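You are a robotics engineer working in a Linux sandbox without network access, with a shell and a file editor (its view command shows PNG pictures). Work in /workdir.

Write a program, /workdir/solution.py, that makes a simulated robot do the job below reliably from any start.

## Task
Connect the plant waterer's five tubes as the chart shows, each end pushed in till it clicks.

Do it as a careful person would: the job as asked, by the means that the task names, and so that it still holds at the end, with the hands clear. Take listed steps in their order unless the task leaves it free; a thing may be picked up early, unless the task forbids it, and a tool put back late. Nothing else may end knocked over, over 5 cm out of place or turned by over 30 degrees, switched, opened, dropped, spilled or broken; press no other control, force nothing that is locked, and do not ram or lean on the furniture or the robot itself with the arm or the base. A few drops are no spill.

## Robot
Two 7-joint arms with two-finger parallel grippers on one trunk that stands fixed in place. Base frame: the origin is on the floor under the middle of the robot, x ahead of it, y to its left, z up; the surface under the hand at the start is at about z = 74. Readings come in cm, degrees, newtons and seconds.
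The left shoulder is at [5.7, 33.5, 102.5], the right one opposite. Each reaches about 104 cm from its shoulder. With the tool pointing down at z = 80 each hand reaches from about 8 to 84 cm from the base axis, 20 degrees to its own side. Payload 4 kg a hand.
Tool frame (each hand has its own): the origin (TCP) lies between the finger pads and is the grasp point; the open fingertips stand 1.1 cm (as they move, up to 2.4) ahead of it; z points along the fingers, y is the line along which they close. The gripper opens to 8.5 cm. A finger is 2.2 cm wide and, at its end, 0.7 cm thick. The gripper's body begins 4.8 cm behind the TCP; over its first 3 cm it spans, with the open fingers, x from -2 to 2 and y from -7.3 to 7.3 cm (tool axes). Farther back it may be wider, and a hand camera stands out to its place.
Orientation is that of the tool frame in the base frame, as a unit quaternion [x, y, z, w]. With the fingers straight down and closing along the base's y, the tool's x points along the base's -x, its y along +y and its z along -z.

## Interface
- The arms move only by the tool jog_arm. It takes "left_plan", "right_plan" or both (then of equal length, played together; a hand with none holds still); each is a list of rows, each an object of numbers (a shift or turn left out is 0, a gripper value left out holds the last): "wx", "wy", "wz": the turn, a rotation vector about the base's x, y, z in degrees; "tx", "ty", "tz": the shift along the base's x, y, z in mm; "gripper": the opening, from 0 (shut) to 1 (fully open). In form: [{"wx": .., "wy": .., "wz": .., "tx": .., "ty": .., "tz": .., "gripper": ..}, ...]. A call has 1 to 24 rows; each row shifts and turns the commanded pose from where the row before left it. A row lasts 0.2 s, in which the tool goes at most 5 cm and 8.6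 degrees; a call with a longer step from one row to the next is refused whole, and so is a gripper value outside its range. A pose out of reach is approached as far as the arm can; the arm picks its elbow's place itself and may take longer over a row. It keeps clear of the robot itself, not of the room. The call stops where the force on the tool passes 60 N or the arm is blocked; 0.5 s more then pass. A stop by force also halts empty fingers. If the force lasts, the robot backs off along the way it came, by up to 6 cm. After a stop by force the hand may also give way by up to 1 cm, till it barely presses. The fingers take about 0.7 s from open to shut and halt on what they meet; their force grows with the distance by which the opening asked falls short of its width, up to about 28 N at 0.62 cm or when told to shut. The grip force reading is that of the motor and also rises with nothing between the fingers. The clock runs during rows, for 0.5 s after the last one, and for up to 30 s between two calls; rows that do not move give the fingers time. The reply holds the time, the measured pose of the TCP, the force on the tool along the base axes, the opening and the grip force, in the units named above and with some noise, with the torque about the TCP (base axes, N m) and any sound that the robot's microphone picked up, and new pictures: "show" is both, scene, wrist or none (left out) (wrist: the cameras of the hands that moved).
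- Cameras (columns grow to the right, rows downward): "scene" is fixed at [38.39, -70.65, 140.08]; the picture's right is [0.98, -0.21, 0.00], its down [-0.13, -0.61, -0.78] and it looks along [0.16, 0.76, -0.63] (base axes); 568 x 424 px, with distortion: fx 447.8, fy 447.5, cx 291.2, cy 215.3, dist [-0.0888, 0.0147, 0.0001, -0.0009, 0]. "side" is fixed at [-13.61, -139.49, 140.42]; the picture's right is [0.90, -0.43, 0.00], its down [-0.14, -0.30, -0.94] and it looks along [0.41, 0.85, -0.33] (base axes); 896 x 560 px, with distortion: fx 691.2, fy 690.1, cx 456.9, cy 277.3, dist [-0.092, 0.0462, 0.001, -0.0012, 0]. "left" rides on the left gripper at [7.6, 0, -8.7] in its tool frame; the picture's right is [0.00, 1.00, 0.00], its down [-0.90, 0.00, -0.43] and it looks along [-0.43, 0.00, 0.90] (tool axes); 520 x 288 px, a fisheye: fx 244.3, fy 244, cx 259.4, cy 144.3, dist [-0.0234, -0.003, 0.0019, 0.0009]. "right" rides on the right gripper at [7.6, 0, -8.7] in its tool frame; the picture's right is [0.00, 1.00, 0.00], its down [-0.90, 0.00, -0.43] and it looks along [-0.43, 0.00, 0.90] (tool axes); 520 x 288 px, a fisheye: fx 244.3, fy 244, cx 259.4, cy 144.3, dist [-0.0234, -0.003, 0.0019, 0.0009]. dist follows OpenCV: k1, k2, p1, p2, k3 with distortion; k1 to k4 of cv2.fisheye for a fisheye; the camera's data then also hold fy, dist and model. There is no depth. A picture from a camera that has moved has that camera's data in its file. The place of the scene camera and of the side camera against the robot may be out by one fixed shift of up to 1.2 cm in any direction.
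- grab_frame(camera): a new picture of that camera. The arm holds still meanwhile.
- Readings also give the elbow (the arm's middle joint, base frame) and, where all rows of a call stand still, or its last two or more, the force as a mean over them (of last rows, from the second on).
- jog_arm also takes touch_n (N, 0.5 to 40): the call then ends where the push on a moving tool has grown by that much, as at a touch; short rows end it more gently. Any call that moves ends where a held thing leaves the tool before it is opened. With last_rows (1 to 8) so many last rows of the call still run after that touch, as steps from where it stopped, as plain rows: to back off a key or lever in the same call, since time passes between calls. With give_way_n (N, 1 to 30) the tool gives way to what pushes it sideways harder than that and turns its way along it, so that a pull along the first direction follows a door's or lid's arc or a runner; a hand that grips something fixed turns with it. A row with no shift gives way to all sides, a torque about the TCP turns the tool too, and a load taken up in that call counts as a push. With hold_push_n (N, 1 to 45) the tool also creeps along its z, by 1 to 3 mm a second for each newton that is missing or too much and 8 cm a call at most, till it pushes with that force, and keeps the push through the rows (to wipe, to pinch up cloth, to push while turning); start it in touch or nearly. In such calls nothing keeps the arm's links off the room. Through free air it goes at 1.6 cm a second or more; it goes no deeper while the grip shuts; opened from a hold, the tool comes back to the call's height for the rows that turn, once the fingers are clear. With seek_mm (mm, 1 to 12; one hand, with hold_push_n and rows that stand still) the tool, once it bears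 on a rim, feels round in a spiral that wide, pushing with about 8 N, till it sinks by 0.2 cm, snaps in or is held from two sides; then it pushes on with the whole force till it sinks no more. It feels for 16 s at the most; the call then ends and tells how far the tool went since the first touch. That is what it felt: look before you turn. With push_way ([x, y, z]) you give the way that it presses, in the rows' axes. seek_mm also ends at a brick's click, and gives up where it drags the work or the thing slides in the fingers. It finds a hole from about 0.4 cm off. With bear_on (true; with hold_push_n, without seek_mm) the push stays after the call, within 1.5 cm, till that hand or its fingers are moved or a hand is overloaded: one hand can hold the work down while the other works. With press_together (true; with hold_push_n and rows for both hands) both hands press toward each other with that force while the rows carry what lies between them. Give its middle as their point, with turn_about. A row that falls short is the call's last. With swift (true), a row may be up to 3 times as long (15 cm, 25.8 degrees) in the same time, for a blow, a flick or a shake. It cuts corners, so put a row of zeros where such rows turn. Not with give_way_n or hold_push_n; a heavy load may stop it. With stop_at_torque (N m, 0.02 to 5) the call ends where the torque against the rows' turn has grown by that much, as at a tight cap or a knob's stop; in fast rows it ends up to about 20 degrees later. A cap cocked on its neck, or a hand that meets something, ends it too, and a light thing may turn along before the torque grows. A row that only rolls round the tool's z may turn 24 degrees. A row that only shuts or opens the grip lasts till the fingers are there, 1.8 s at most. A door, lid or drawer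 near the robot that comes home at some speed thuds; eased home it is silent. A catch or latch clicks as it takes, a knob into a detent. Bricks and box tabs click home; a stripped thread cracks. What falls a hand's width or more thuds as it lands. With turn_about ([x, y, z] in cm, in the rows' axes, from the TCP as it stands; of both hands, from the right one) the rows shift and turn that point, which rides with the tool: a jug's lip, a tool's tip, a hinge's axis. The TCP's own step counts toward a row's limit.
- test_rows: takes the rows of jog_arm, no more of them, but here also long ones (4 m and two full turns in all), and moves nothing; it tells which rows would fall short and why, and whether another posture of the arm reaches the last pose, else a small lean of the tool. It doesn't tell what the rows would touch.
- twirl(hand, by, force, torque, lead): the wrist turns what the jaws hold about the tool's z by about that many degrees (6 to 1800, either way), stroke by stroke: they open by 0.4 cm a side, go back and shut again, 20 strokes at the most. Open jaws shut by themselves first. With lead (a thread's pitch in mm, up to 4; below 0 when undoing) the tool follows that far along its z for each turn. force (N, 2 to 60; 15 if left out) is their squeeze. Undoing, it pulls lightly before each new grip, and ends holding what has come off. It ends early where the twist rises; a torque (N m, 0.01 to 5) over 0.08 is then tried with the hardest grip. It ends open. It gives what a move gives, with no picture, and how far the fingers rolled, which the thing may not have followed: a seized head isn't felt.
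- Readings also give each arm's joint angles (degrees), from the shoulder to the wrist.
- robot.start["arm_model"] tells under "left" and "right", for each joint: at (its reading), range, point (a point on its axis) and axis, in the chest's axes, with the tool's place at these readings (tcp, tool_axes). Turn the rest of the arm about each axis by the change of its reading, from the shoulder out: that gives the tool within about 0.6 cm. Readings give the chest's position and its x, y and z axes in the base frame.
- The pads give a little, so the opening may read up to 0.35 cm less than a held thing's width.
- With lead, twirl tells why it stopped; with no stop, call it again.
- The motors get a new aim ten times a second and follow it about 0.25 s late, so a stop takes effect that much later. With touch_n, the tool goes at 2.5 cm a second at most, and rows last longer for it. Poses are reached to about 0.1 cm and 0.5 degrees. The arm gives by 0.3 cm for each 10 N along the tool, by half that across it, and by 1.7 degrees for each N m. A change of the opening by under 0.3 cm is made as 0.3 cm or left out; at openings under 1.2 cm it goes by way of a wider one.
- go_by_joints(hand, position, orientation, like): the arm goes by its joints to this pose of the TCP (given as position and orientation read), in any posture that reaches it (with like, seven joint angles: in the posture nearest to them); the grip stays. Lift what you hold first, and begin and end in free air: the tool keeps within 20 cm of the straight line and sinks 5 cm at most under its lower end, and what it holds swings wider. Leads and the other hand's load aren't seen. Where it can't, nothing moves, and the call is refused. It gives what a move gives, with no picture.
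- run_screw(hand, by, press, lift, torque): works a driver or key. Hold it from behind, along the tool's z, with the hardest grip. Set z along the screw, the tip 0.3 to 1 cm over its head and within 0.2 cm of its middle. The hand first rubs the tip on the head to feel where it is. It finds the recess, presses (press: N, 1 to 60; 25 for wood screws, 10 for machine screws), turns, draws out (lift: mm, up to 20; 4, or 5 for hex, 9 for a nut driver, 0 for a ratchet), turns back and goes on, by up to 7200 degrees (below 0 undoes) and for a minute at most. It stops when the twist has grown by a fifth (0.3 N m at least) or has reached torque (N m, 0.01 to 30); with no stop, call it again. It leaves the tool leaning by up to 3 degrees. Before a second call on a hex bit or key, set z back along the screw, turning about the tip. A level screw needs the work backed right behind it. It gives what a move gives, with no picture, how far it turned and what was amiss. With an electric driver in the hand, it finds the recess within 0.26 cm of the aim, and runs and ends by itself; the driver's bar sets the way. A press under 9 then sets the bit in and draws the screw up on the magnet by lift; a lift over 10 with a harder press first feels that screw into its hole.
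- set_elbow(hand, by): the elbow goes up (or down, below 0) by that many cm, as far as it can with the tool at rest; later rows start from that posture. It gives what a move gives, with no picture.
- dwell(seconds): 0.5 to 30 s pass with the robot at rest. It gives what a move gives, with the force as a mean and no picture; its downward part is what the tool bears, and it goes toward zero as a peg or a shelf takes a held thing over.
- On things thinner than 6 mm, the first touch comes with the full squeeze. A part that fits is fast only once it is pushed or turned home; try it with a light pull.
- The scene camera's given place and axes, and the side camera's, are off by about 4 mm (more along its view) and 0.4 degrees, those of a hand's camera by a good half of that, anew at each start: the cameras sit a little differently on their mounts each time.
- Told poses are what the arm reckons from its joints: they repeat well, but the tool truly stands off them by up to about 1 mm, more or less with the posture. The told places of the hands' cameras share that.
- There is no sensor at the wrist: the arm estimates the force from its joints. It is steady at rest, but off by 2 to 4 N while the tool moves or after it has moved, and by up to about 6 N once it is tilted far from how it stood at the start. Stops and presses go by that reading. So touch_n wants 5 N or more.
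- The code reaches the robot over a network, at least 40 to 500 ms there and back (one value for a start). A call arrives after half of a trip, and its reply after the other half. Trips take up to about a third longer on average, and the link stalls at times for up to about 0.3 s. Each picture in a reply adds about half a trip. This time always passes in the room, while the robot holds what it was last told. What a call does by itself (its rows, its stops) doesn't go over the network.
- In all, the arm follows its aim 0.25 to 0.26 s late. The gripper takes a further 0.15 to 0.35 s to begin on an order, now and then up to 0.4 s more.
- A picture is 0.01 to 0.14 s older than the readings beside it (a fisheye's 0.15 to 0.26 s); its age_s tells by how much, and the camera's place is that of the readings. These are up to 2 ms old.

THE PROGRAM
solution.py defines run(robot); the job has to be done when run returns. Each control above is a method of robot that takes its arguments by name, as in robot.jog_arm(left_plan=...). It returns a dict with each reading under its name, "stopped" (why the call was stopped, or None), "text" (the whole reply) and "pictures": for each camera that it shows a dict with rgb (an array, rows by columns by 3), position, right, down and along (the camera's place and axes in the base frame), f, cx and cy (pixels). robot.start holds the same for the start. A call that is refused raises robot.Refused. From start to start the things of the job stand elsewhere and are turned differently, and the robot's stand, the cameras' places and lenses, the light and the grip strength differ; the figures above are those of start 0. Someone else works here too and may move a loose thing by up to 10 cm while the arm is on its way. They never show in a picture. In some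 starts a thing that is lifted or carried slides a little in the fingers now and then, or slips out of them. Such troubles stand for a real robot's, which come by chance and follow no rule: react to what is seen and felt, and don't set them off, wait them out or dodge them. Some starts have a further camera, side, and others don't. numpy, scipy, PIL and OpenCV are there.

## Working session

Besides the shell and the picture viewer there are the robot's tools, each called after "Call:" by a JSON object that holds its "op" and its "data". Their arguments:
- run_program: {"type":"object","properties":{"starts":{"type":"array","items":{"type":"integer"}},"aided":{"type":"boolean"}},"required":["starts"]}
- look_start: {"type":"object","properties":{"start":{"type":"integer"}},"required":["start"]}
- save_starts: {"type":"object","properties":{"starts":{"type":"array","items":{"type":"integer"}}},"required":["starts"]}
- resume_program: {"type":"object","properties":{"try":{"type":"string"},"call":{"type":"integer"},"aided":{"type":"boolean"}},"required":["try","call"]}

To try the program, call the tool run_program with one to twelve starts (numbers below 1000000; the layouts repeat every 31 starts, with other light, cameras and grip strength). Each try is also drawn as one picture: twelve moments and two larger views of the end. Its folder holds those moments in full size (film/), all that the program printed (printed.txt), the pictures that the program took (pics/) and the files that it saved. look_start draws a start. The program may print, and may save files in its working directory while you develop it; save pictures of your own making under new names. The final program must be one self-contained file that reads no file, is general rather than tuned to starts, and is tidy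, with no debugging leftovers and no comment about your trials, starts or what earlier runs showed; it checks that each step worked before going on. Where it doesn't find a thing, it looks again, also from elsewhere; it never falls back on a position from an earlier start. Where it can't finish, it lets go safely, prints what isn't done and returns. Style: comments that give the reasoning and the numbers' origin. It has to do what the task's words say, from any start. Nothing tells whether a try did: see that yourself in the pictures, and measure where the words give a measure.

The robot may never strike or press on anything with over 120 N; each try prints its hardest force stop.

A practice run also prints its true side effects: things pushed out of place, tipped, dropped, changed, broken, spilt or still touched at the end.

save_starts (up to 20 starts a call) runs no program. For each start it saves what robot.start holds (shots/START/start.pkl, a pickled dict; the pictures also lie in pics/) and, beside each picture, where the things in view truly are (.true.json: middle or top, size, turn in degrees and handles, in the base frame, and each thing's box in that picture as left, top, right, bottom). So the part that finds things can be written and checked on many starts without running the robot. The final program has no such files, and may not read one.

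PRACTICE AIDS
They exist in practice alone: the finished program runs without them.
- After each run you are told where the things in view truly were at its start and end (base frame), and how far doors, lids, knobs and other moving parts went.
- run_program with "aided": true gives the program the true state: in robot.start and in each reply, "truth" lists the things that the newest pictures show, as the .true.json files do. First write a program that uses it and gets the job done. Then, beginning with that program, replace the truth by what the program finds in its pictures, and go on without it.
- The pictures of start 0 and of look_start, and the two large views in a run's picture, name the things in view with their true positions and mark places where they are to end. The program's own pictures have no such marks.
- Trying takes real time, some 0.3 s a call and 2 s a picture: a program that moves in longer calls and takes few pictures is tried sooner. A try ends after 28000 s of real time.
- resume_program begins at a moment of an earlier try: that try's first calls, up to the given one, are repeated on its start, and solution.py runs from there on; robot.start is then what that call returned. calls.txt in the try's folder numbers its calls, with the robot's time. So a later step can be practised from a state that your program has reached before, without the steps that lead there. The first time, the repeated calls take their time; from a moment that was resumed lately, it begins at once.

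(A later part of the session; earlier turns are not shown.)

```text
truly, at the start (base frame, cm): blue tube middle [44.6, 27.1, 74.4]; blue tube connector middle [54.1, 28.4, 74.7], turned -96.0 degrees; blue tube connector middle [53.7, 24.0, 74.7], turned -96.0 degrees; black tube middle [35.6, 20.4, 74.4]; black tube connector middle [45.2, 21.6, 74.7], turned -96.0 degrees; black tube connector middle [44.7, 17.3, 74.7], turned -96.0 degrees; green tube middle [33.7, 10.4, 74.4]; green tube connector middle [43.4, 11.2, 74.7], turned -99.0 degrees; green tube connector middle [42.7, 6.9, 74.7], turned -99.0 degrees; red tube middle [27.3, -27.0, 74.4]; red tube connector middle [35.4, -21.7, 74.7], turned -70.0 degrees; red tube connector middle [36.9, -25.9, 74.7], turned -70.0 degrees; yellow tube middle [26.5, -37.8, 74.4]; yellow tube connector middle [34.3, -32.0, 74.7], turned -67.0 degrees; yellow tube connector middle [36.1, -36.1, 74.7], turned -67.0 degrees; dip tube middle [52.4, 35.5, 79.9], turned 90.0 degrees
truly, at the end (base frame, cm): blue tube middle [46.2, -17.2, 90.1]; blue tube connector middle [52.2, -24.8, 82.9], turned 120.0 degrees; blue tube connector middle [41.2, -10.3, 80.7], turned 110.0 degrees; black tube middle [49.6, 6.0, 91.0]; black tube connector middle [41.5, 1.1, 80.7], turned 67.0 degrees; black tube connector middle [58.0, 13.6, 86.3], turned 28.0 degrees; green tube middle [46.8, -14.8, 90.8]; green tube connector middle [41.2, -14.1, 80.7], turned -34.0 degrees; green tube connector middle [52.7, -16.7, 82.9], turned -8.0 degrees; red tube middle [46.6, -5.4, 90.7]; red tube connector middle [53.2, -8.5, 82.9], turned -177.0 degrees; red tube connector middle [41.4, -2.7, 80.7], turned -146.0 degrees; yellow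 tube middle [47.5, -4.6, 90.6]; yellow tube connector middle [41.3, -6.5, 80.7], turned 67.0 degrees; yellow tube connector middle [53.7, -0.3, 82.9], turned 39.0 degrees; dip tube middle [45.2, 35.5, 79.9], turned 90.0 degrees
                                                                                                                                                                                                                                                                                                                                                                                                                                                                                                                                                                                                                                                                                                                                                                                                                                                                                                                                                                                                                                                                                                                                                                                                                                                                                                                                                                                                                                                                                                                                                                                                                                                                                                                                                                                                                                                                                                                                                                                                                                                                                                                                                                                                                                                           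                                                                                                                                                                                                                                                                                                          
real 1889 sim 825.6 calls 376

start 133: the program ran to its end; ended at 842 s after 375 calls; force stops 0; side effects: none; picture: runs/026_start133/film.png
truly, at the start (base frame, cm): blue tube middle [33.6, 39.9, 74.3]; blue tube connector middle [42.7, 36.6, 74.7], turned -123.0 degrees; blue tube connector middle [40.3, 32.9, 74.7], turned -123.0 degrees; black tube middle [31.8, 27.1, 73.7]; black tube connector middle [42.0, 27.6, 74.8], turned 106.0 degrees; black tube connector middle [37.8, 35.1, 75.7], turned 125.0 degrees; green tube middle [42.3, 19.3, 74.4]; green tube connector middle [51.9, 21.0, 74.7], turned -92.0 degrees; green tube connector middle [51.5, 16.8, 74.7], turned -93.0 degrees; red tube middle [39.9, -13.3, 74.4]; red tube connector middle [49.1, -10.4, 74.7], turned -86.0 degrees; red tube connector middle [49.4, -14.8, 74.7], turned -86.0 degrees; yellow tube middle [41.9, -20.9, 74.4]; yellow tube connector middle [51.6, -20.1, 74.7], turned -98.0 degrees; yellow tube connector middle [50.9, -24.4, 74.7], turned -98.0 degrees; dip tube middle [55.2, 45.5, 79.9], turned 90.0 degrees
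truly, at the end (base frame, cm): blue tube middle [57.9, -7.2, 90.3]; blue tube connector middle [61.8, -14.9, 82.9], turned 135.0 degrees; blue tube connector middle [52.8, -1.3, 80.7], turned 118.0 degrees; black tube middle [59.7, 16.5, 91.0]; black tube connector middle [68.0, 24.1, 86.3], turned -152.0 degrees; black tube connector middle [52.5, 10.1, 80.7], turned -116.0 degrees; green tube middle [56.4, -6.2, 91.0]; green tube connector middle [52.9, -5.1, 80.7], turned -29.0 degrees; green tube connector middle [62.1, -6.8, 82.9], turned 0.0 degrees; red tube middle [56.7, 4.0, 90.9]; red tube connector middle [62.4, 1.5, 82.9], turned -179.0 degrees; red tube connector middle [52.6, 6.3, 80.7], turned -147.0 degrees; yellow tube middle [57.7, 5.0, 90.8]; yellow tube connector middle [52.7, 2.5, 80.7], turned 68.0 degrees; yellow tube connector middle [62.7, 9.6, 82.9], turned 43.0 degrees; dip tube middle [55.2, 45.5, 79.9], turned 90.0 degrees
                                                                                                                                                                                                                                                                                                                                                                                                                                                                                                                                                                                                                                                                                                                                                                                                                                                                                                                                                                                                                                                                                                                                                                                                                                                                                                                                                                                                                                                                                     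                                                                                                                                                                                                                                                                                                                                                                                                                                                                                                                                                                                                                                                                                                                                                                                                                                                                                                                                                                                                                                                                                
real 2032 sim 842.0 calls 375

start 134: the program ran to its end; ended at 880 s after 399 calls; force stops 0; side effects: none; picture: runs/026_start134/film.png
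truly, at the start (base frame, cm): blue tube middle [23.8, 19.4, 74.3]; blue tube connector middle [33.2, 21.6, 74.7], turned -90.0 degrees; blue tube connector middle [33.2, 17.3, 74.7], turned -90.0 degrees; black tube middle [33.1, 19.5, 74.7]; black tube connector middle [42.7, 19.7, 74.7], turned -103.0 degrees; black tube connector middle [41.7, 15.4, 74.7], turned -103.0 degrees; green tube middle [30.7, 12.1, 74.4]; green tube connector middle [40.3, 11.4, 74.7], turned -108.0 degrees; green tube connector middle [39.0, 7.2, 74.7], turned -108.0 degrees; red tube middle [26.5, -23.3, 74.4]; red tube connector middle [36.1, -22.2, 74.7], turned -96.0 degrees; red tube connector middle [35.6, -26.6, 74.7], turned -97.0 degrees; yellow tube middle [28.2, -30.6, 74.4]; yellow tube connector middle [37.8, -32.3, 74.7], turned -114.0 degrees; yellow tube connector middle [35.9, -36.3, 74.7], turned -113.0 degrees; sealed water tank middle [52.9, 17.8, 79.6], turned -89.0 degrees
truly, at the end (base frame, cm): blue tube middle [46.4, -17.1, 90.1]; blue tube connector middle [40.9, -10.9, 80.7], turned -27.0 degrees; blue tube connector middle [53.7, -23.4, 82.9], turned -4.0 degrees; black tube middle [46.7, 7.8, 90.5]; black tube connector middle [39.3, 0.4, 80.7], turned 83.0 degrees; black tube connector middle [53.4, 17.8, 86.3], turned 31.0 degrees; green tube middle [46.7, -14.9, 90.9]; green tube connector middle [41.5, -14.6, 80.7], turned -26.0 degrees; green tube connector middle [53.1, -15.3, 82.9], turned -3.0 degrees; red tube middle [45.5, -5.1, 90.7]; red tube connector middle [52.5, -7.1, 82.9], turned -175.0 degrees; red tube connector middle [39.8, -3.3, 80.7], turned -140.0 degrees; yellow tube middle [46.3, -4.1, 90.6]; yellow tube connector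 middle [40.4, -7.1, 80.7], turned 74.0 degrees; yellow tube connector middle [51.9, 1.1, 82.9], turned 47.0 degrees; dip tube middle [45.2, 35.5, 79.9], turned 90.0 degrees
                                                                                                                                                                                                                                                                                                                                                                                                                                                                                                                                                                                                                                                                                                                                                                                                                                                                                                                                                                                                                                                                                                                                                                                                                                                                                                                                                                                                                                                                                                                                                                                                                                                                                                                                                                                                                                                                                                                                                                                                                                                                                                                                                                                                                                                                                                                  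                                                                                                                                                                                                                                                   
real 2065 sim 880.1 calls 399

start 138: the program ran to its end; ended at 849 s after 375 calls; force stops 0; side effects: none; picture: runs/026_start138/film.png
truly, at the start (base frame, cm): blue tube middle [36.8, 17.9, 74.5]; blue tube connector middle [46.1, 21.4, 74.7], turned -81.0 degrees; blue tube connector middle [46.2, 16.8, 74.8], turned -82.0 degrees; black tube middle [46.2, 16.6, 74.4]; black tube connector middle [55.7, 18.1, 74.7], turned -94.0 degrees; black tube connector middle [55.4, 13.9, 74.7], turned -93.0 degrees; green tube middle [31.7, 7.5, 74.2]; green tube connector middle [40.8, 10.9, 74.7], turned -83.0 degrees; green tube connector middle [41.3, 6.5, 74.7], turned -83.0 degrees; red tube middle [43.7, -24.7, 74.4]; red tube connector middle [52.6, -21.0, 74.7], turned -81.0 degrees; red tube connector middle [53.3, -25.4, 74.7], turned -81.0 degrees; yellow tube middle [41.9, -39.8, 74.4]; yellow tube connector middle [49.0, -33.1, 74.7], turned -60.0 degrees; yellow tube connector middle [51.2, -36.9, 74.7], turned -60.0 degrees; drip pump middle [50.1, -6.8, 76.8], turned -100.0 degrees
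truly, at the end (base frame, cm): blue tube middle [55.6, -16.5, 90.4]; blue tube connector middle [50.5, -10.8, 80.8], turned -38.0 degrees; blue tube connector middle [61.8, -22.8, 82.9], turned -9.0 degrees; black tube middle [59.7, 7.1, 90.9]; black tube connector middle [52.6, 0.5, 80.7], turned 52.0 degrees; black tube connector middle [67.1, 16.1, 86.3], turned 31.0 degrees; green tube middle [55.7, -13.8, 90.7]; green tube connector middle [62.0, -14.7, 82.9], turned 135.0 degrees; green tube connector middle [49.9, -14.5, 80.7], turned 107.0 degrees; red tube middle [56.2, -4.4, 90.9]; red tube connector middle [62.3, -6.4, 83.0], turned -180.0 degrees; red tube connector middle [51.9, -3.3, 80.8], turned -159.0 degrees; yellow tube middle [57.0, -3.7, 90.6]; yellow tube connector middle [51.3, -7.0, 80.7], turned 56.0 degrees; yellow tube connector middle [62.6, 1.8, 83.0], turned 42.0 degrees; dip tube middle [55.2, 35.5, 79.9], turned 90.0 degrees
                                                                                                                                                                                                                                                                                                                                                                                                                                                                                                                                                                                                                                                                                                                                                                                                                                                                                                                                                                                                                                                                                                                                                                                                                                                                                                                                                                                                                                                                                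                                                                                                                                                                                                                                                                                                                                                                                                                                                                                                                                                                                                                                                                                                                                                                                                                                                                                                                                                                                                                                                                                     
real 2044 sim 849.2 calls 375

start 143: the program ran to its end; ended at 880 s after 376 calls; force stops 0; side effects: none; picture: runs/026_start143/film.png
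truly, at the start (base frame, cm): blue tube middle [32.6, 32.3, 74.8]; blue tube connector middle [40.5, 37.5, 74.7], turned -65.0 degrees; blue tube connector middle [42.4, 33.5, 74.7], turned -65.0 degrees; black tube middle [24.7, 29.7, 74.4]; black tube connector middle [34.3, 28.8, 74.7], turned -109.0 degrees; black tube connector middle [32.9, 24.6, 74.7], turned -109.0 degrees; green tube middle [36.2, 27.0, 74.4]; green tube connector middle [45.2, 23.3, 74.7], turned -126.0 degrees; green tube connector middle [42.6, 19.8, 74.7], turned -126.0 degrees; red tube middle [23.2, -17.0, 74.5]; red tube connector middle [30.1, -10.2, 74.8], turned -58.0 degrees; red tube connector middle [32.2, -13.7, 74.7], turned -57.0 degrees; yellow tube middle [25.6, -17.0, 74.6]; yellow tube connector middle [34.8, -20.2, 74.7], turned -122.0 degrees; yellow tube connector middle [32.4, -23.7, 74.7], turned -121.0 degrees; sealed water tank middle [56.0, 24.8, 79.6], turned -80.0 degrees
truly, at the end (base frame, cm): blue tube middle [47.4, -6.6, 89.6]; blue tube connector middle [52.9, -14.6, 83.0], turned 122.0 degrees; blue tube connector middle [42.7, -0.9, 80.7], turned 112.0 degrees; black tube middle [49.1, 16.7, 91.0]; black tube connector middle [56.4, 24.9, 86.3], turned -119.0 degrees; black tube connector middle [42.1, 10.5, 80.7], turned -68.0 degrees; green tube middle [47.4, -5.0, 91.0]; green tube connector middle [52.9, -6.5, 82.9], turned 137.0 degrees; green tube connector middle [42.9, -4.7, 80.7], turned 117.0 degrees; red tube middle [46.5, 4.2, 90.9]; red tube connector middle [52.7, 1.8, 83.0], turned -174.0 degrees; red tube connector middle [42.3, 6.6, 80.8], turned -144.0 degrees; yellow tube middle [47.6, 5.3, 90.8]; yellow tube connector middle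 [42.5, 2.9, 80.7], turned 68.0 degrees; yellow tube connector middle [52.6, 9.9, 82.9], turned 42.0 degrees; sealed water tank middle [56.0, 24.8, 79.6], turned -80.0 degrees
                                                                                                                                                                                                                                                                                                                                                                                                                                                                                                                                                                                                                                                                                                                                                                                                                                                                                                                                                                                                                                                                                                                                                                                                                                                                                                                                                                                                                                                                                                                                                                                                                                                                                                                                                                                                                                                                                                                                                                                                                                                                                                                                                                                                                                                                                                                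                                                                                                                                                                                                                                                     
real 2029 sim 880.3 calls 376

start 149: the program ran to its end; ended at 902 s after 378 calls; force stops 0; side effects: none; picture: runs/026_start149/film.png
truly, at the start (base frame, cm): blue tube middle [33.4, 32.6, 74.4]; blue tube connector middle [42.1, 36.5, 74.7], turned -79.0 degrees; blue tube connector middle [43.1, 32.2, 74.7], turned -79.0 degrees; black tube middle [39.5, 27.0, 74.4]; black tube connector middle [48.9, 29.2, 74.7], turned -90.0 degrees; black tube connector middle [48.9, 24.8, 74.7], turned -90.0 degrees; green tube middle [29.2, 23.8, 74.4]; green tube connector middle [38.6, 22.9, 74.8], turned -111.0 degrees; green tube connector middle [37.4, 18.1, 74.7], turned -114.0 degrees; red tube middle [39.2, -18.9, 74.8]; red tube connector middle [46.9, -13.6, 74.7], turned 133.0 degrees; red tube connector middle [47.7, -15.9, 74.8], turned 102.0 degrees; yellow tube middle [35.0, -20.1, 74.6]; yellow tube connector middle [44.3, -21.6, 74.7], turned -111.0 degrees; yellow tube connector middle [43.6, -24.3, 74.7], turned -104.0 degrees; herb trough middle [59.4, -2.2, 79.6], turned -89.0 degrees
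truly, at the end (base frame, cm): blue tube middle [52.3, -6.1, 89.5]; blue tube connector middle [57.8, -14.4, 83.0], turned 138.0 degrees; blue tube connector middle [46.7, -0.8, 80.7], turned 122.0 degrees; black tube middle [53.2, 18.3, 90.6]; black tube connector middle [46.2, 10.7, 80.7], turned 69.0 degrees; black tube connector middle [59.9, 28.1, 86.3], turned 29.0 degrees; green tube middle [51.9, -4.6, 90.9]; green tube connector middle [57.7, -6.3, 82.9], turned 138.0 degrees; green tube connector middle [46.8, -4.5, 80.7], turned 117.0 degrees; red tube middle [51.4, 3.8, 90.8]; red tube connector middle [46.3, 6.8, 80.7], turned 35.0 degrees; red tube connector middle [57.6, 2.0, 82.9], turned 1.0 degrees; yellow tube middle [51.1, 6.3, 90.8]; yellow tube connector middle [57.5, 10.1, 83.0], turned -170.0 degrees; yellow tube connector middle [46.5, 3.1, 80.7], turned -143.0 degrees; sealed water tank middle [59.5, 28.0, 79.6], turned -78.0 degrees
                                                                                                                                                                                                                                                                                                                                                                                                                                                                                                                                                                                                                                                                                                                                                                                                                                                                                                                                                                                                                                                                                                                                                                                                                                                                                                                                                                                                                                                                             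                                                                                                                                                                                                                                                                                                                                                                                                                                                                                                                                                                                                                                                                                                                                                                                                                                                                                                                                                                                                                                                                                        
real 2041 sim 901.9 calls 378

start 152: the program ran to its end; ended at 910 s after 376 calls; force stops 0; side effects: none; picture: runs/026_start152/film.png
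truly, at the start (base frame, cm): blue tube middle [39.4, 27.1, 74.4]; blue tube connector middle [49.1, 27.5, 74.7], turned -101.0 degrees; blue tube connector middle [48.2, 23.2, 74.7], turned -101.0 degrees; black tube middle [37.2, 14.9, 74.4]; black tube connector middle [46.3, 18.4, 74.7], turned -83.0 degrees; black tube connector middle [46.8, 14.0, 74.7], turned -83.0 degrees; green tube middle [32.9, 0.0, 74.3]; green tube connector middle [41.8, 4.0, 74.7], turned -79.0 degrees; green tube connector middle [42.6, -0.3, 74.7], turned -79.0 degrees; red tube middle [34.9, -21.6, 74.3]; red tube connector middle [43.9, -19.5, 74.9], turned 110.0 degrees; red tube connector middle [43.9, -22.6, 74.7], turned 76.0 degrees; yellow tube middle [36.3, -30.1, 74.4]; yellow tube connector middle [45.8, -31.6, 74.7], turned -114.0 degrees; yellow tube connector middle [44.3, -35.9, 74.7], turned -113.0 degrees; drip pump middle [51.6, -6.9, 76.8], turned -90.0 degrees
truly, at the end (base frame, cm): blue tube middle [57.5, -16.7, 90.4]; blue tube connector middle [63.0, -23.7, 82.9], turned 137.0 degrees; blue tube connector middle [52.7, -10.7, 80.7], turned 120.0 degrees; black tube middle [58.1, 8.7, 91.0]; black tube connector middle [63.7, 18.4, 86.3], turned -114.0 degrees; black tube connector middle [52.8, 0.7, 80.7], turned -66.0 degrees; green tube middle [57.8, -13.8, 90.8]; green tube connector middle [63.1, -15.5, 82.9], turned 143.0 degrees; green tube connector middle [52.7, -14.5, 80.7], turned 120.0 degrees; red tube middle [57.1, -5.2, 90.7]; red tube connector middle [63.2, -7.3, 82.9], turned -126.0 degrees; red tube connector middle [52.8, -3.1, 80.7], turned -112.0 degrees; yellow tube middle [57.9, -3.9, 90.8]; yellow tube connector middle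 [52.7, -6.9, 80.7], turned 67.0 degrees; yellow tube connector middle [63.2, 0.9, 83.0], turned 45.0 degrees; dip tube middle [55.2, 35.5, 79.9], turned 90.0 degrees
                                                                                                                                                                                                                                                                                                                                                                                                                                                                                                                                                                                                                                                                                                                                                                                                                                                                                                                                                                                                                                                                                                                                                                                                                                                                                                                                                                                                                                                                                                                                                                                                                                                                                                                                                                                                                                                                                                                                                                                                                                                                                                                                                                                                                                                                                                                         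                                                                                                                                                                                                                                            
real 2020 sim 909.7 calls 376
```

```bash
cd /workdir; ls; ls runs; wc -l src/*.py dev.py; cat pr.sh; W=200 ./pr.sh 026 'MISHAP|regrip|shift|isn' | head -80
```

```text
__pycache__
calls.py
dev.py
e1.py
e2.py
e3.py
e4.py
e5.py
e6.py
e7.py
e8.py
f1.py
frames.py
kin.py
lib.py
load.py
mk.sh
montage.py
ortho.py
pics
pr.sh
replay.py
rod.py
runs
series.py
shots
solution.py
src
start0
t1.py
t10.py
t11.py
t12.py
t13.py
t14.py
t15.py
t16.py
t17.py
t18.py
t19.py
t2.py
t20.py
t21.py
t22.py
t23.py
t24.py
t25.py
t26.py
t27.py
t28.py
t29.py
t3.py
t30.py
t31.py
t32.py
t33.py
t34.py
t35.py
t36.py
t37.py
t38.py
t39.py
t4.py
t40.py
t41.py
t42.py
t43.py
t44.py
t45.py
t46.py
t47.py
t48.py
t49.py
t5.py
t50.py
t51.py
t52.py
t53.py
t54.py
t55.py
t56.py
t6.py
t7.py
t8.py
t9.py
tmp
truth.py
x1.py
x2.py
x3.py
x4.py
003_start4
004_start2
005_start2
006_start13
006_start14
006_start19
006_start25
006_start3
006_start9
007_start0
007_start2
007_start6
008_start0
008_start2
008_start6
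009_start2
010_start0
010_start14
010_start2
010_start6
011_start0
011_start14
011_start2
011_start5
011_start6
011_start8
012_start6
013_start6
014_start6
015_start0
015_start1
015_start10
015_start11
015_start12
015_start13
015_start15
015_start16
015_start2
015_start5
015_start6
015_start8
016_start39
017_start100
017_start101
017_start102
017_start103
017_start107
017_start112
017_start118
017_start121
017_start94
017_start96
017_start97
017_start98
018_start96
019_start96
020_start101
020_start97
021_start101
021_start97
022_start96
023_start103
023_start112
023_start118
023_start17
023_start18
023_start20
023_start21
023_start22
024_start100
024_start101
024_start103
024_start107
024_start112
024_start118
024_start18
024_start21
024_start96
024_start98
025_start100
025_start112
026_start125
026_start127
026_start128
026_start129
026_start131
026_start132
026_start133
026_start134
026_start138
026_start143
026_start149
026_start152
   79 src/a_base.py
  493 src/b_vision.py
  235 src/c_motion.py
  627 src/d_task.py
   43 dev.py
 1477 total
#!/bin/bash
# pr.sh RUN [grep pattern]
grep -v '^ *$' runs/$1/printed.txt | grep -E "${2:-.}" | cut -c1-${W:-250}grep: runs/026/printed.txt: No such file or directory
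```

```bash
cd /workdir; cat src/a_base.py src/c_motion.py
```

```text
import contextlib
import time

import cv2
import numpy as np
from scipy import ndimage
from scipy.optimize import least_squares
from scipy.spatial import cKDTree
from scipy.spatial.transform import Rotation

X, Y, Z = np.eye(3)
TABLE = 74.0
NEAR_EDGE = 17.0    # the table's edge is about this far before the pump's ports
FULL_OPENING = 8.5
CAMERA = np.array([7.6, 0.0, -8.7])     # a hand's camera in its tool's frame

# A plug, measured in close pictures: a coloured barrel, a steel spigot ahead of it and a grey
# cone behind it. Its place is the barrel's middle, its axis points to the spigot.
BARREL_R, BARREL_HALF = 0.7, 1.3
SPIGOT, CONE, CONE_R = 0.8, 0.8, 0.5
RIM = 1.22      # the barrel's edges are rounded, so its rims show this far from its middle
TUBE_R = 0.25
# A port is an upright grey boss with a dark mouth. Its place is the middle of its top.
BOSS_R, BOSS_HEIGHT, MOUTH_R = 1.1, 1.2, 0.3

# Shares of red, green and blue in the tubes' colours once the table is balanced to grey.
HUES = {"red": (0.60, 0.215, 0.185), "yellow": (0.487, 0.417, 0.096),
        "blue": (0.157, 0.29, 0.553), "green": (0.235, 0.50, 0.265)}


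def unit(v):
    v = np.asarray(v, float)
    return v / np.maximum(np.linalg.norm(v, axis=-1, keepdims=True), 1e-9)


def dist(a, b):
    return float(np.linalg.norm(np.asarray(a) - b))


def turn(axis, degrees):
    return Rotation.from_rotvec(unit(axis) * np.radians(degrees)).as_matrix()


def heading(azimuth):
    """The level unit vector at this azimuth (0 ahead, 90 to the robot's left)."""
    return np.array([np.cos(np.radians(azimuth)), np.sin(np.radians(azimuth)), 0.0])


def azimuth_of(v):
    return float(np.degrees(np.arctan2(v[1], v[0])))


def angle_between(a, b):
    return float(np.degrees(np.arccos(np.clip(unit(a) @ unit(b), -1, 1))))


def wrap(degrees):
    return (degrees + 180) % 360 - 180


def ramp(x, low, high):
    """0 at low, 1 at high and straight in between; high may be the smaller one."""
    return np.clip((x - low) / (high - low), 0, 1)


def grid(low, high, step):
    """Points that fill a box, as an array of shape (nx, ny, nz, 3)."""
    steps = np.broadcast_to(step, 3)
    axes = [np.arange(a, b + 1e-6, s) for a, b, s in zip(low, high, steps)]
    return np.stack(np.meshgrid(*axes, indexing="ij"), -1)


def directions(middle, spread, step):
    """Unit vectors about step degrees apart that lie within spread degrees of middle."""
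    count = int(41253 / step ** 2)                   # a sphere has 41253 square degrees
    k = np.arange(count) + 0.5
    z, a = 1 - 2 * k / count, k * np.pi * (3 - 5 ** 0.5)
    v = np.stack([np.sqrt(1 - z * z) * np.cos(a), np.sqrt(1 - z * z) * np.sin(a), z], -1)
    return v[v @ unit(middle) >= np.cos(np.radians(spread))]


# ---------------------------------------------------------------------------- moving

DOWN = np.diag([-1.0, 1.0, -1.0])   # fingers down, camera toward the robot
ELBOW_OUT = 13.0    # with the elbows this far outward the arms keep apart, and no upper arm is upright


def tool_axes(camera_azimuth, tilt=0.0, lean_azimuth=None):
    """The hand with its camera toward one azimuth, leaning by tilt toward that or another one."""
    lean = camera_azimuth if lean_azimuth is None else lean_azimuth
    return turn(heading(lean + 90), tilt) @ turn(Z, camera_azimuth - 180) @ DOWN


def lean_and_spin(axes):
    """Splits an orientation into a lean (a level rotation vector) and the camera's azimuth."""
    up = -axes[:, 2]
    lean = unit(np.cross(Z, up)) * np.arccos(np.clip(up[2], -1, 1))
    return lean, azimuth_of(Rotation.from_rotvec(-lean).apply(axes[:, 0]))


def finger_bodies(opening):
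    """Corners of boxes that hold the fingers and their links, in the tool's frame."""
    tip, half = 2.4 - 1.3 * (opening / FULL_OPENING) ** 2, opening / 2
    # Each end of a box: its z, its half width along x, and from where to where it spans y.
    finger = ((tip, 1.15, half, half + 0.8), (tip - 3.8, 1.4, half, half + 1.5))
    links = ((tip - 3.8, 1.9, half, half + 3.3), (-8.0, 3.0, min(half, 1.0), 7.5))
    return [np.array([[x * width, sign * y, z] for z, width, *span in body for x in (-1, 1) for y in span])
            for body in (finger, links) for sign in (1, -1)]


class Leg:
    """A stretch of a hand's way: straight, with lean and spin changing evenly."""

    def __init__(self, start, end, extra_spin=0):
        self.start, self.end = start, end
        self.lean, self.spin = lean_and_spin(start[1])
        lean, spin = lean_and_spin(end[1])
        self.more_lean, self.more_spin = lean - self.lean, wrap(spin - self.spin) + extra_spin
        self.length = dist(start[0], end[0])
        # Lean and spin add up unevenly, so the angle is reckoned at the fastest rate on the way.
        steps = Rotation.from_matrix([self.pose(share)[1] for share in np.linspace(0, 1, 9)])
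        self.angle = 8 * np.degrees((steps[1:] * steps[:-1].inv()).magnitude().max())

    def pose(self, share):
        lean = Rotation.from_rotvec(self.lean + share * self.more_lean).as_matrix()
        return (self.start[0] + share * (self.end[0] - self.start[0]),
                lean @ tool_axes(self.spin + share * self.more_spin))

    def rows(self, shares):
        poses = [self.pose(s) for s in shares]
        steps = [np.r_[10 * (b[0] - a[0]), Rotation.from_matrix(b[1] @ a[1].T).as_rotvec(degrees=True)]
                 for a, b in zip(poses, poses[1:])]
        return [dict(zip(("tx", "ty", "tz", "wx", "wy", "wz"), map(float, s))) for s in steps]


class Arm:
    """One arm: its last readings, and a model of how its joints will move."""

    def __init__(self, name, start):
        self.name, self.side = name, 1 if name == "left" else -1
        model = start["arm_model"][name]
        chest, origin = np.array(start["chest axes"]).T, np.array(start["chest position"])
        self.zero, self.limit = np.array(model["at"]), np.array(model["range"])
        self.points = np.array(model["point"]) @ chest.T + origin
        self.hinges = unit(np.array(model["axis"]) @ chest.T)
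        self.tool = chest @ model["tcp"] + origin, chest @ np.array(model["tool_axes"]).T
        self.read(start)
        self.grey = None            # the table's colour to its camera
        self.mount = np.zeros(3)    # how far that camera sits off its told place
        self.held = None            # the plug between its fingers, in the tool's frame
        self.ready = False          # whether that grip is fit to push the plug home

    def read(self, reply):
        self.place = np.array(reply[self.name + "_position"], float)
        self.axes = Rotation.from_quat(reply[self.name + "_orientation"]).as_matrix()
        self.joints = np.array(reply[self.name + "_joint angles"], float)
        self.force = np.array(reply.get(self.name + "_mean force", reply[self.name + "_contact_force"]))
        self.opening = reply[self.name + "_width"]

    @property
    def pose(self):
        return self.place, self.axes

    def forward(self, joints):
        """The tool's place and axes, and each joint's point and axis."""
        turns = Rotation.from_rotvec(self.hinges * np.radians(joints - self.zero)[:, None]).as_matrix()
        axes, shift, points, hinges = np.eye(3), np.zeros(3), [], []
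        for point, hinge, own in zip(self.points, self.hinges, turns):
            points.append(axes @ point + shift)
            hinges.append(axes @ hinge)
            shift, axes = shift + axes @ (point - own @ point), axes @ own
        return axes @ self.tool[0] + shift, axes @ self.tool[1], np.array(points), np.array(hinges)

    def follow(self, leg):
        """The joints after a leg, and the strain on it: how far the tool misses (cm) and a
        twentieth of the degrees by which joints want to pass their stops.

        Like the robot, it takes the least joint motion and holds a joint at its stop.
        """
        count, joints, worst, excess = int(max(leg.length / 4, leg.angle / 10)) + 1, self.joints, 0.0, 0.0
        for k in range(1, count + 1):
            goal, goal_axes = leg.pose(k / count)
            for attempt in range(4):
                place, axes, points, hinges = self.forward(joints)
                miss = np.r_[(goal - place) / 20, Rotation.from_matrix(goal_axes @ axes.T).as_rotvec()]
                if attempt == 3 or np.linalg.norm(miss) < 0.003:
                    break
                slopes = np.r_[np.cross(hinges, place - points).T / 20, hinges.T]
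                for _ in range(2):
                    step = np.degrees(slopes.T @ np.linalg.solve(slopes @ slopes.T + 1e-3 * np.eye(6), miss))
                    moved = np.clip(joints + step, self.limit[:, 0] + 1, self.limit[:, 1] - 1)
                    excess += abs(joints + step - moved).sum()
                    slopes = slopes * (moved == joints + step)
                joints = moved
            worst = max(worst, 20 * np.linalg.norm(miss), (14 - joints[1]) / 5)
        return joints, worst + excess / 20

    def leg_to(self, pose, may_unwind=True):
        """The leg to a pose. The last joint can't pass its stop, so the hand may have to spin
        the long way round."""
        leg = Leg(self.pose, pose)
        if may_unwind:
            strain = self.follow(leg)[1]
            if strain > 0.8:
                other = Leg(self.pose, pose, -360 * np.sign(leg.more_spin))
                if self.follow(other)[1] + 0.5 < strain:
                    return other
        return leg

    def elbow_out(self, joints):
        """How far the elbow stands to the arm's own side of the upright plane through shoulder
        and wrist."""
        points = self.forward(joints)[2]
        return self.side * (points[3] - points[1]) @ unit(np.cross(Z, points[5] - points[1]))

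    def posture(self, pose):
        """Joints for a pose with the elbow up and outward."""
        def misses(joints):
            place, axes = self.forward(joints)[:2]
            return np.r_[place - pose[0], 20 * Rotation.from_matrix(axes @ pose[1].T).as_rotvec(),
                         0.05 * (self.elbow_out(joints) - ELBOW_OUT)]

        bounds = self.limit[:, 0] + 4, self.limit[:, 1] - 4
        bounds[0][[1, 5]] = 10      # shoulder and wrist bend one way only
        fits = [least_squares(misses, [0, 35, -30, 85, 10, 70, last], bounds=bounds, max_nfev=40)
                for last in (-120, 0, 120)]
        return min(fits, key=lambda fit: fit.cost + 1e-7 * np.sum(fit.x[:3] ** 2)).x

    def reaches(self, pose):
        return dist(self.forward(self.posture(pose))[0], pose[0]) < 0.3

    def to_room(self, plug):
        return Plug(self.place + self.axes @ plug.place, self.axes @ plug.axis, plug.score)

    def to_tool(self, plug):
        return Plug((plug.place - self.place) @ self.axes, plug.axis @ self.axes, plug.score)


class Mishap(Exception):
    """A step didn't work out; the text says how."""


class Rig:
    """The robot with both arms and their cameras."""

    def __init__(self, robot):
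        self.robot = robot
        self.clicks = 0
        self.arms = self.left, self.right = Arm("left", robot.start), Arm("right", robot.start)

    def other(self, arm):
        return self.right if arm is self.left else self.left

    def call(self, control, **arguments):
        reply = getattr(self.robot, control)(**arguments)
        for arm in self.arms:
            arm.read(reply)
        self.clicks += any(line.startswith("heard") and ("snap" in line or "click" in line)
                           for line in reply["text"].splitlines())
        return reply

    def jog(self, plans, **options):
        return self.call("jog_arm", **{arm.name + "_plan": rows for arm, rows in plans.items()}, **options)

    def move(self, goals, speed=4.5, opening=None, may_unwind=False, must_arrive=True, **options):
        """Takes hands to poses together. speed is in cm a row; the first and last rows are shorter."""
        legs = {arm: arm.leg_to(pose, may_unwind) for arm, pose in goals.items()}
        # The robot takes 8.6 degrees a row at most.
        need = max(max(leg.length / speed, leg.angle / min(8.2, 3 * speed)) for leg in legs.values())
        sizes = np.r_[0.5, np.ones(max(int(np.ceil(need - 1)), 0)), 0.5]
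        shares = np.r_[0, np.cumsum(sizes) / sizes.sum()]
        plans = {arm: leg.rows(shares) for arm, leg in legs.items()}
        for arm, width in (opening or {}).items():
            plans[arm][0]["gripper"] = width / FULL_OPENING
        for k in range(0, len(sizes), 24):
            reply = self.jog({arm: rows[k:k + 24] for arm, rows in plans.items()}, **options)
            if reply["stopped"]:
                break
        for arm, (place, axes) in goals.items():
            if must_arrive and (dist(arm.place, place) > 0.6 or angle_between(arm.axes[:, 0], axes[:, 0]) > 3):
                raise Mishap(f"the {arm.name} hand " + ("met something" if reply["stopped"] else "fell short"))

    def feel(self, arm, pose, speed=2.0, **options):
        """A move among things, which ends at a light touch. The force reading wanders by 4 N."""
        self.move({arm: pose}, speed, touch_n=10, **options)

    def travel(self, arm, pose, opening=None):
        """Takes an empty hand through free air, and mends the arm's posture if that has drifted."""
        joints, strain = arm.follow(arm.leg_to(pose))
        if strain > 0.8 or abs(arm.elbow_out(joints) - ELBOW_OUT) > 5:
            try:
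                self.call("go_by_joints", hand=arm.name, position=pose[0].tolist(),
                          orientation=Rotation.from_matrix(pose[1]).as_quat().tolist(),
                          like=arm.posture(pose).tolist())
            except self.robot.Refused as refusal:
                dbg('refused', refusal)
                pass                # the rows below then take it there in its present posture
        self.move({arm: pose}, 3 if arm.held else 4.5, {arm: opening} if opening else None, may_unwind=True)

    def grip(self, arm, width):
        return self.jog({arm: [{"gripper": width / FULL_OPENING}]})

    def wait(self, seconds):
        return self.call("dwell", seconds=seconds)

    def bare_look(self, arm):
        time.sleep(0.35)            # a picture is up to 0.26 s old, and the arm follows 0.25 s late
        return View(self.robot.grab_frame(camera=arm.name)["pictures"][arm.name], arm.grey, arm.axes @ arm.mount)

    def look(self, arm):
        view = self.bare_look(arm)
        for corners in finger_bodies(arm.opening):
            view.hide(arm.place + corners @ arm.axes.T)
        return view
```

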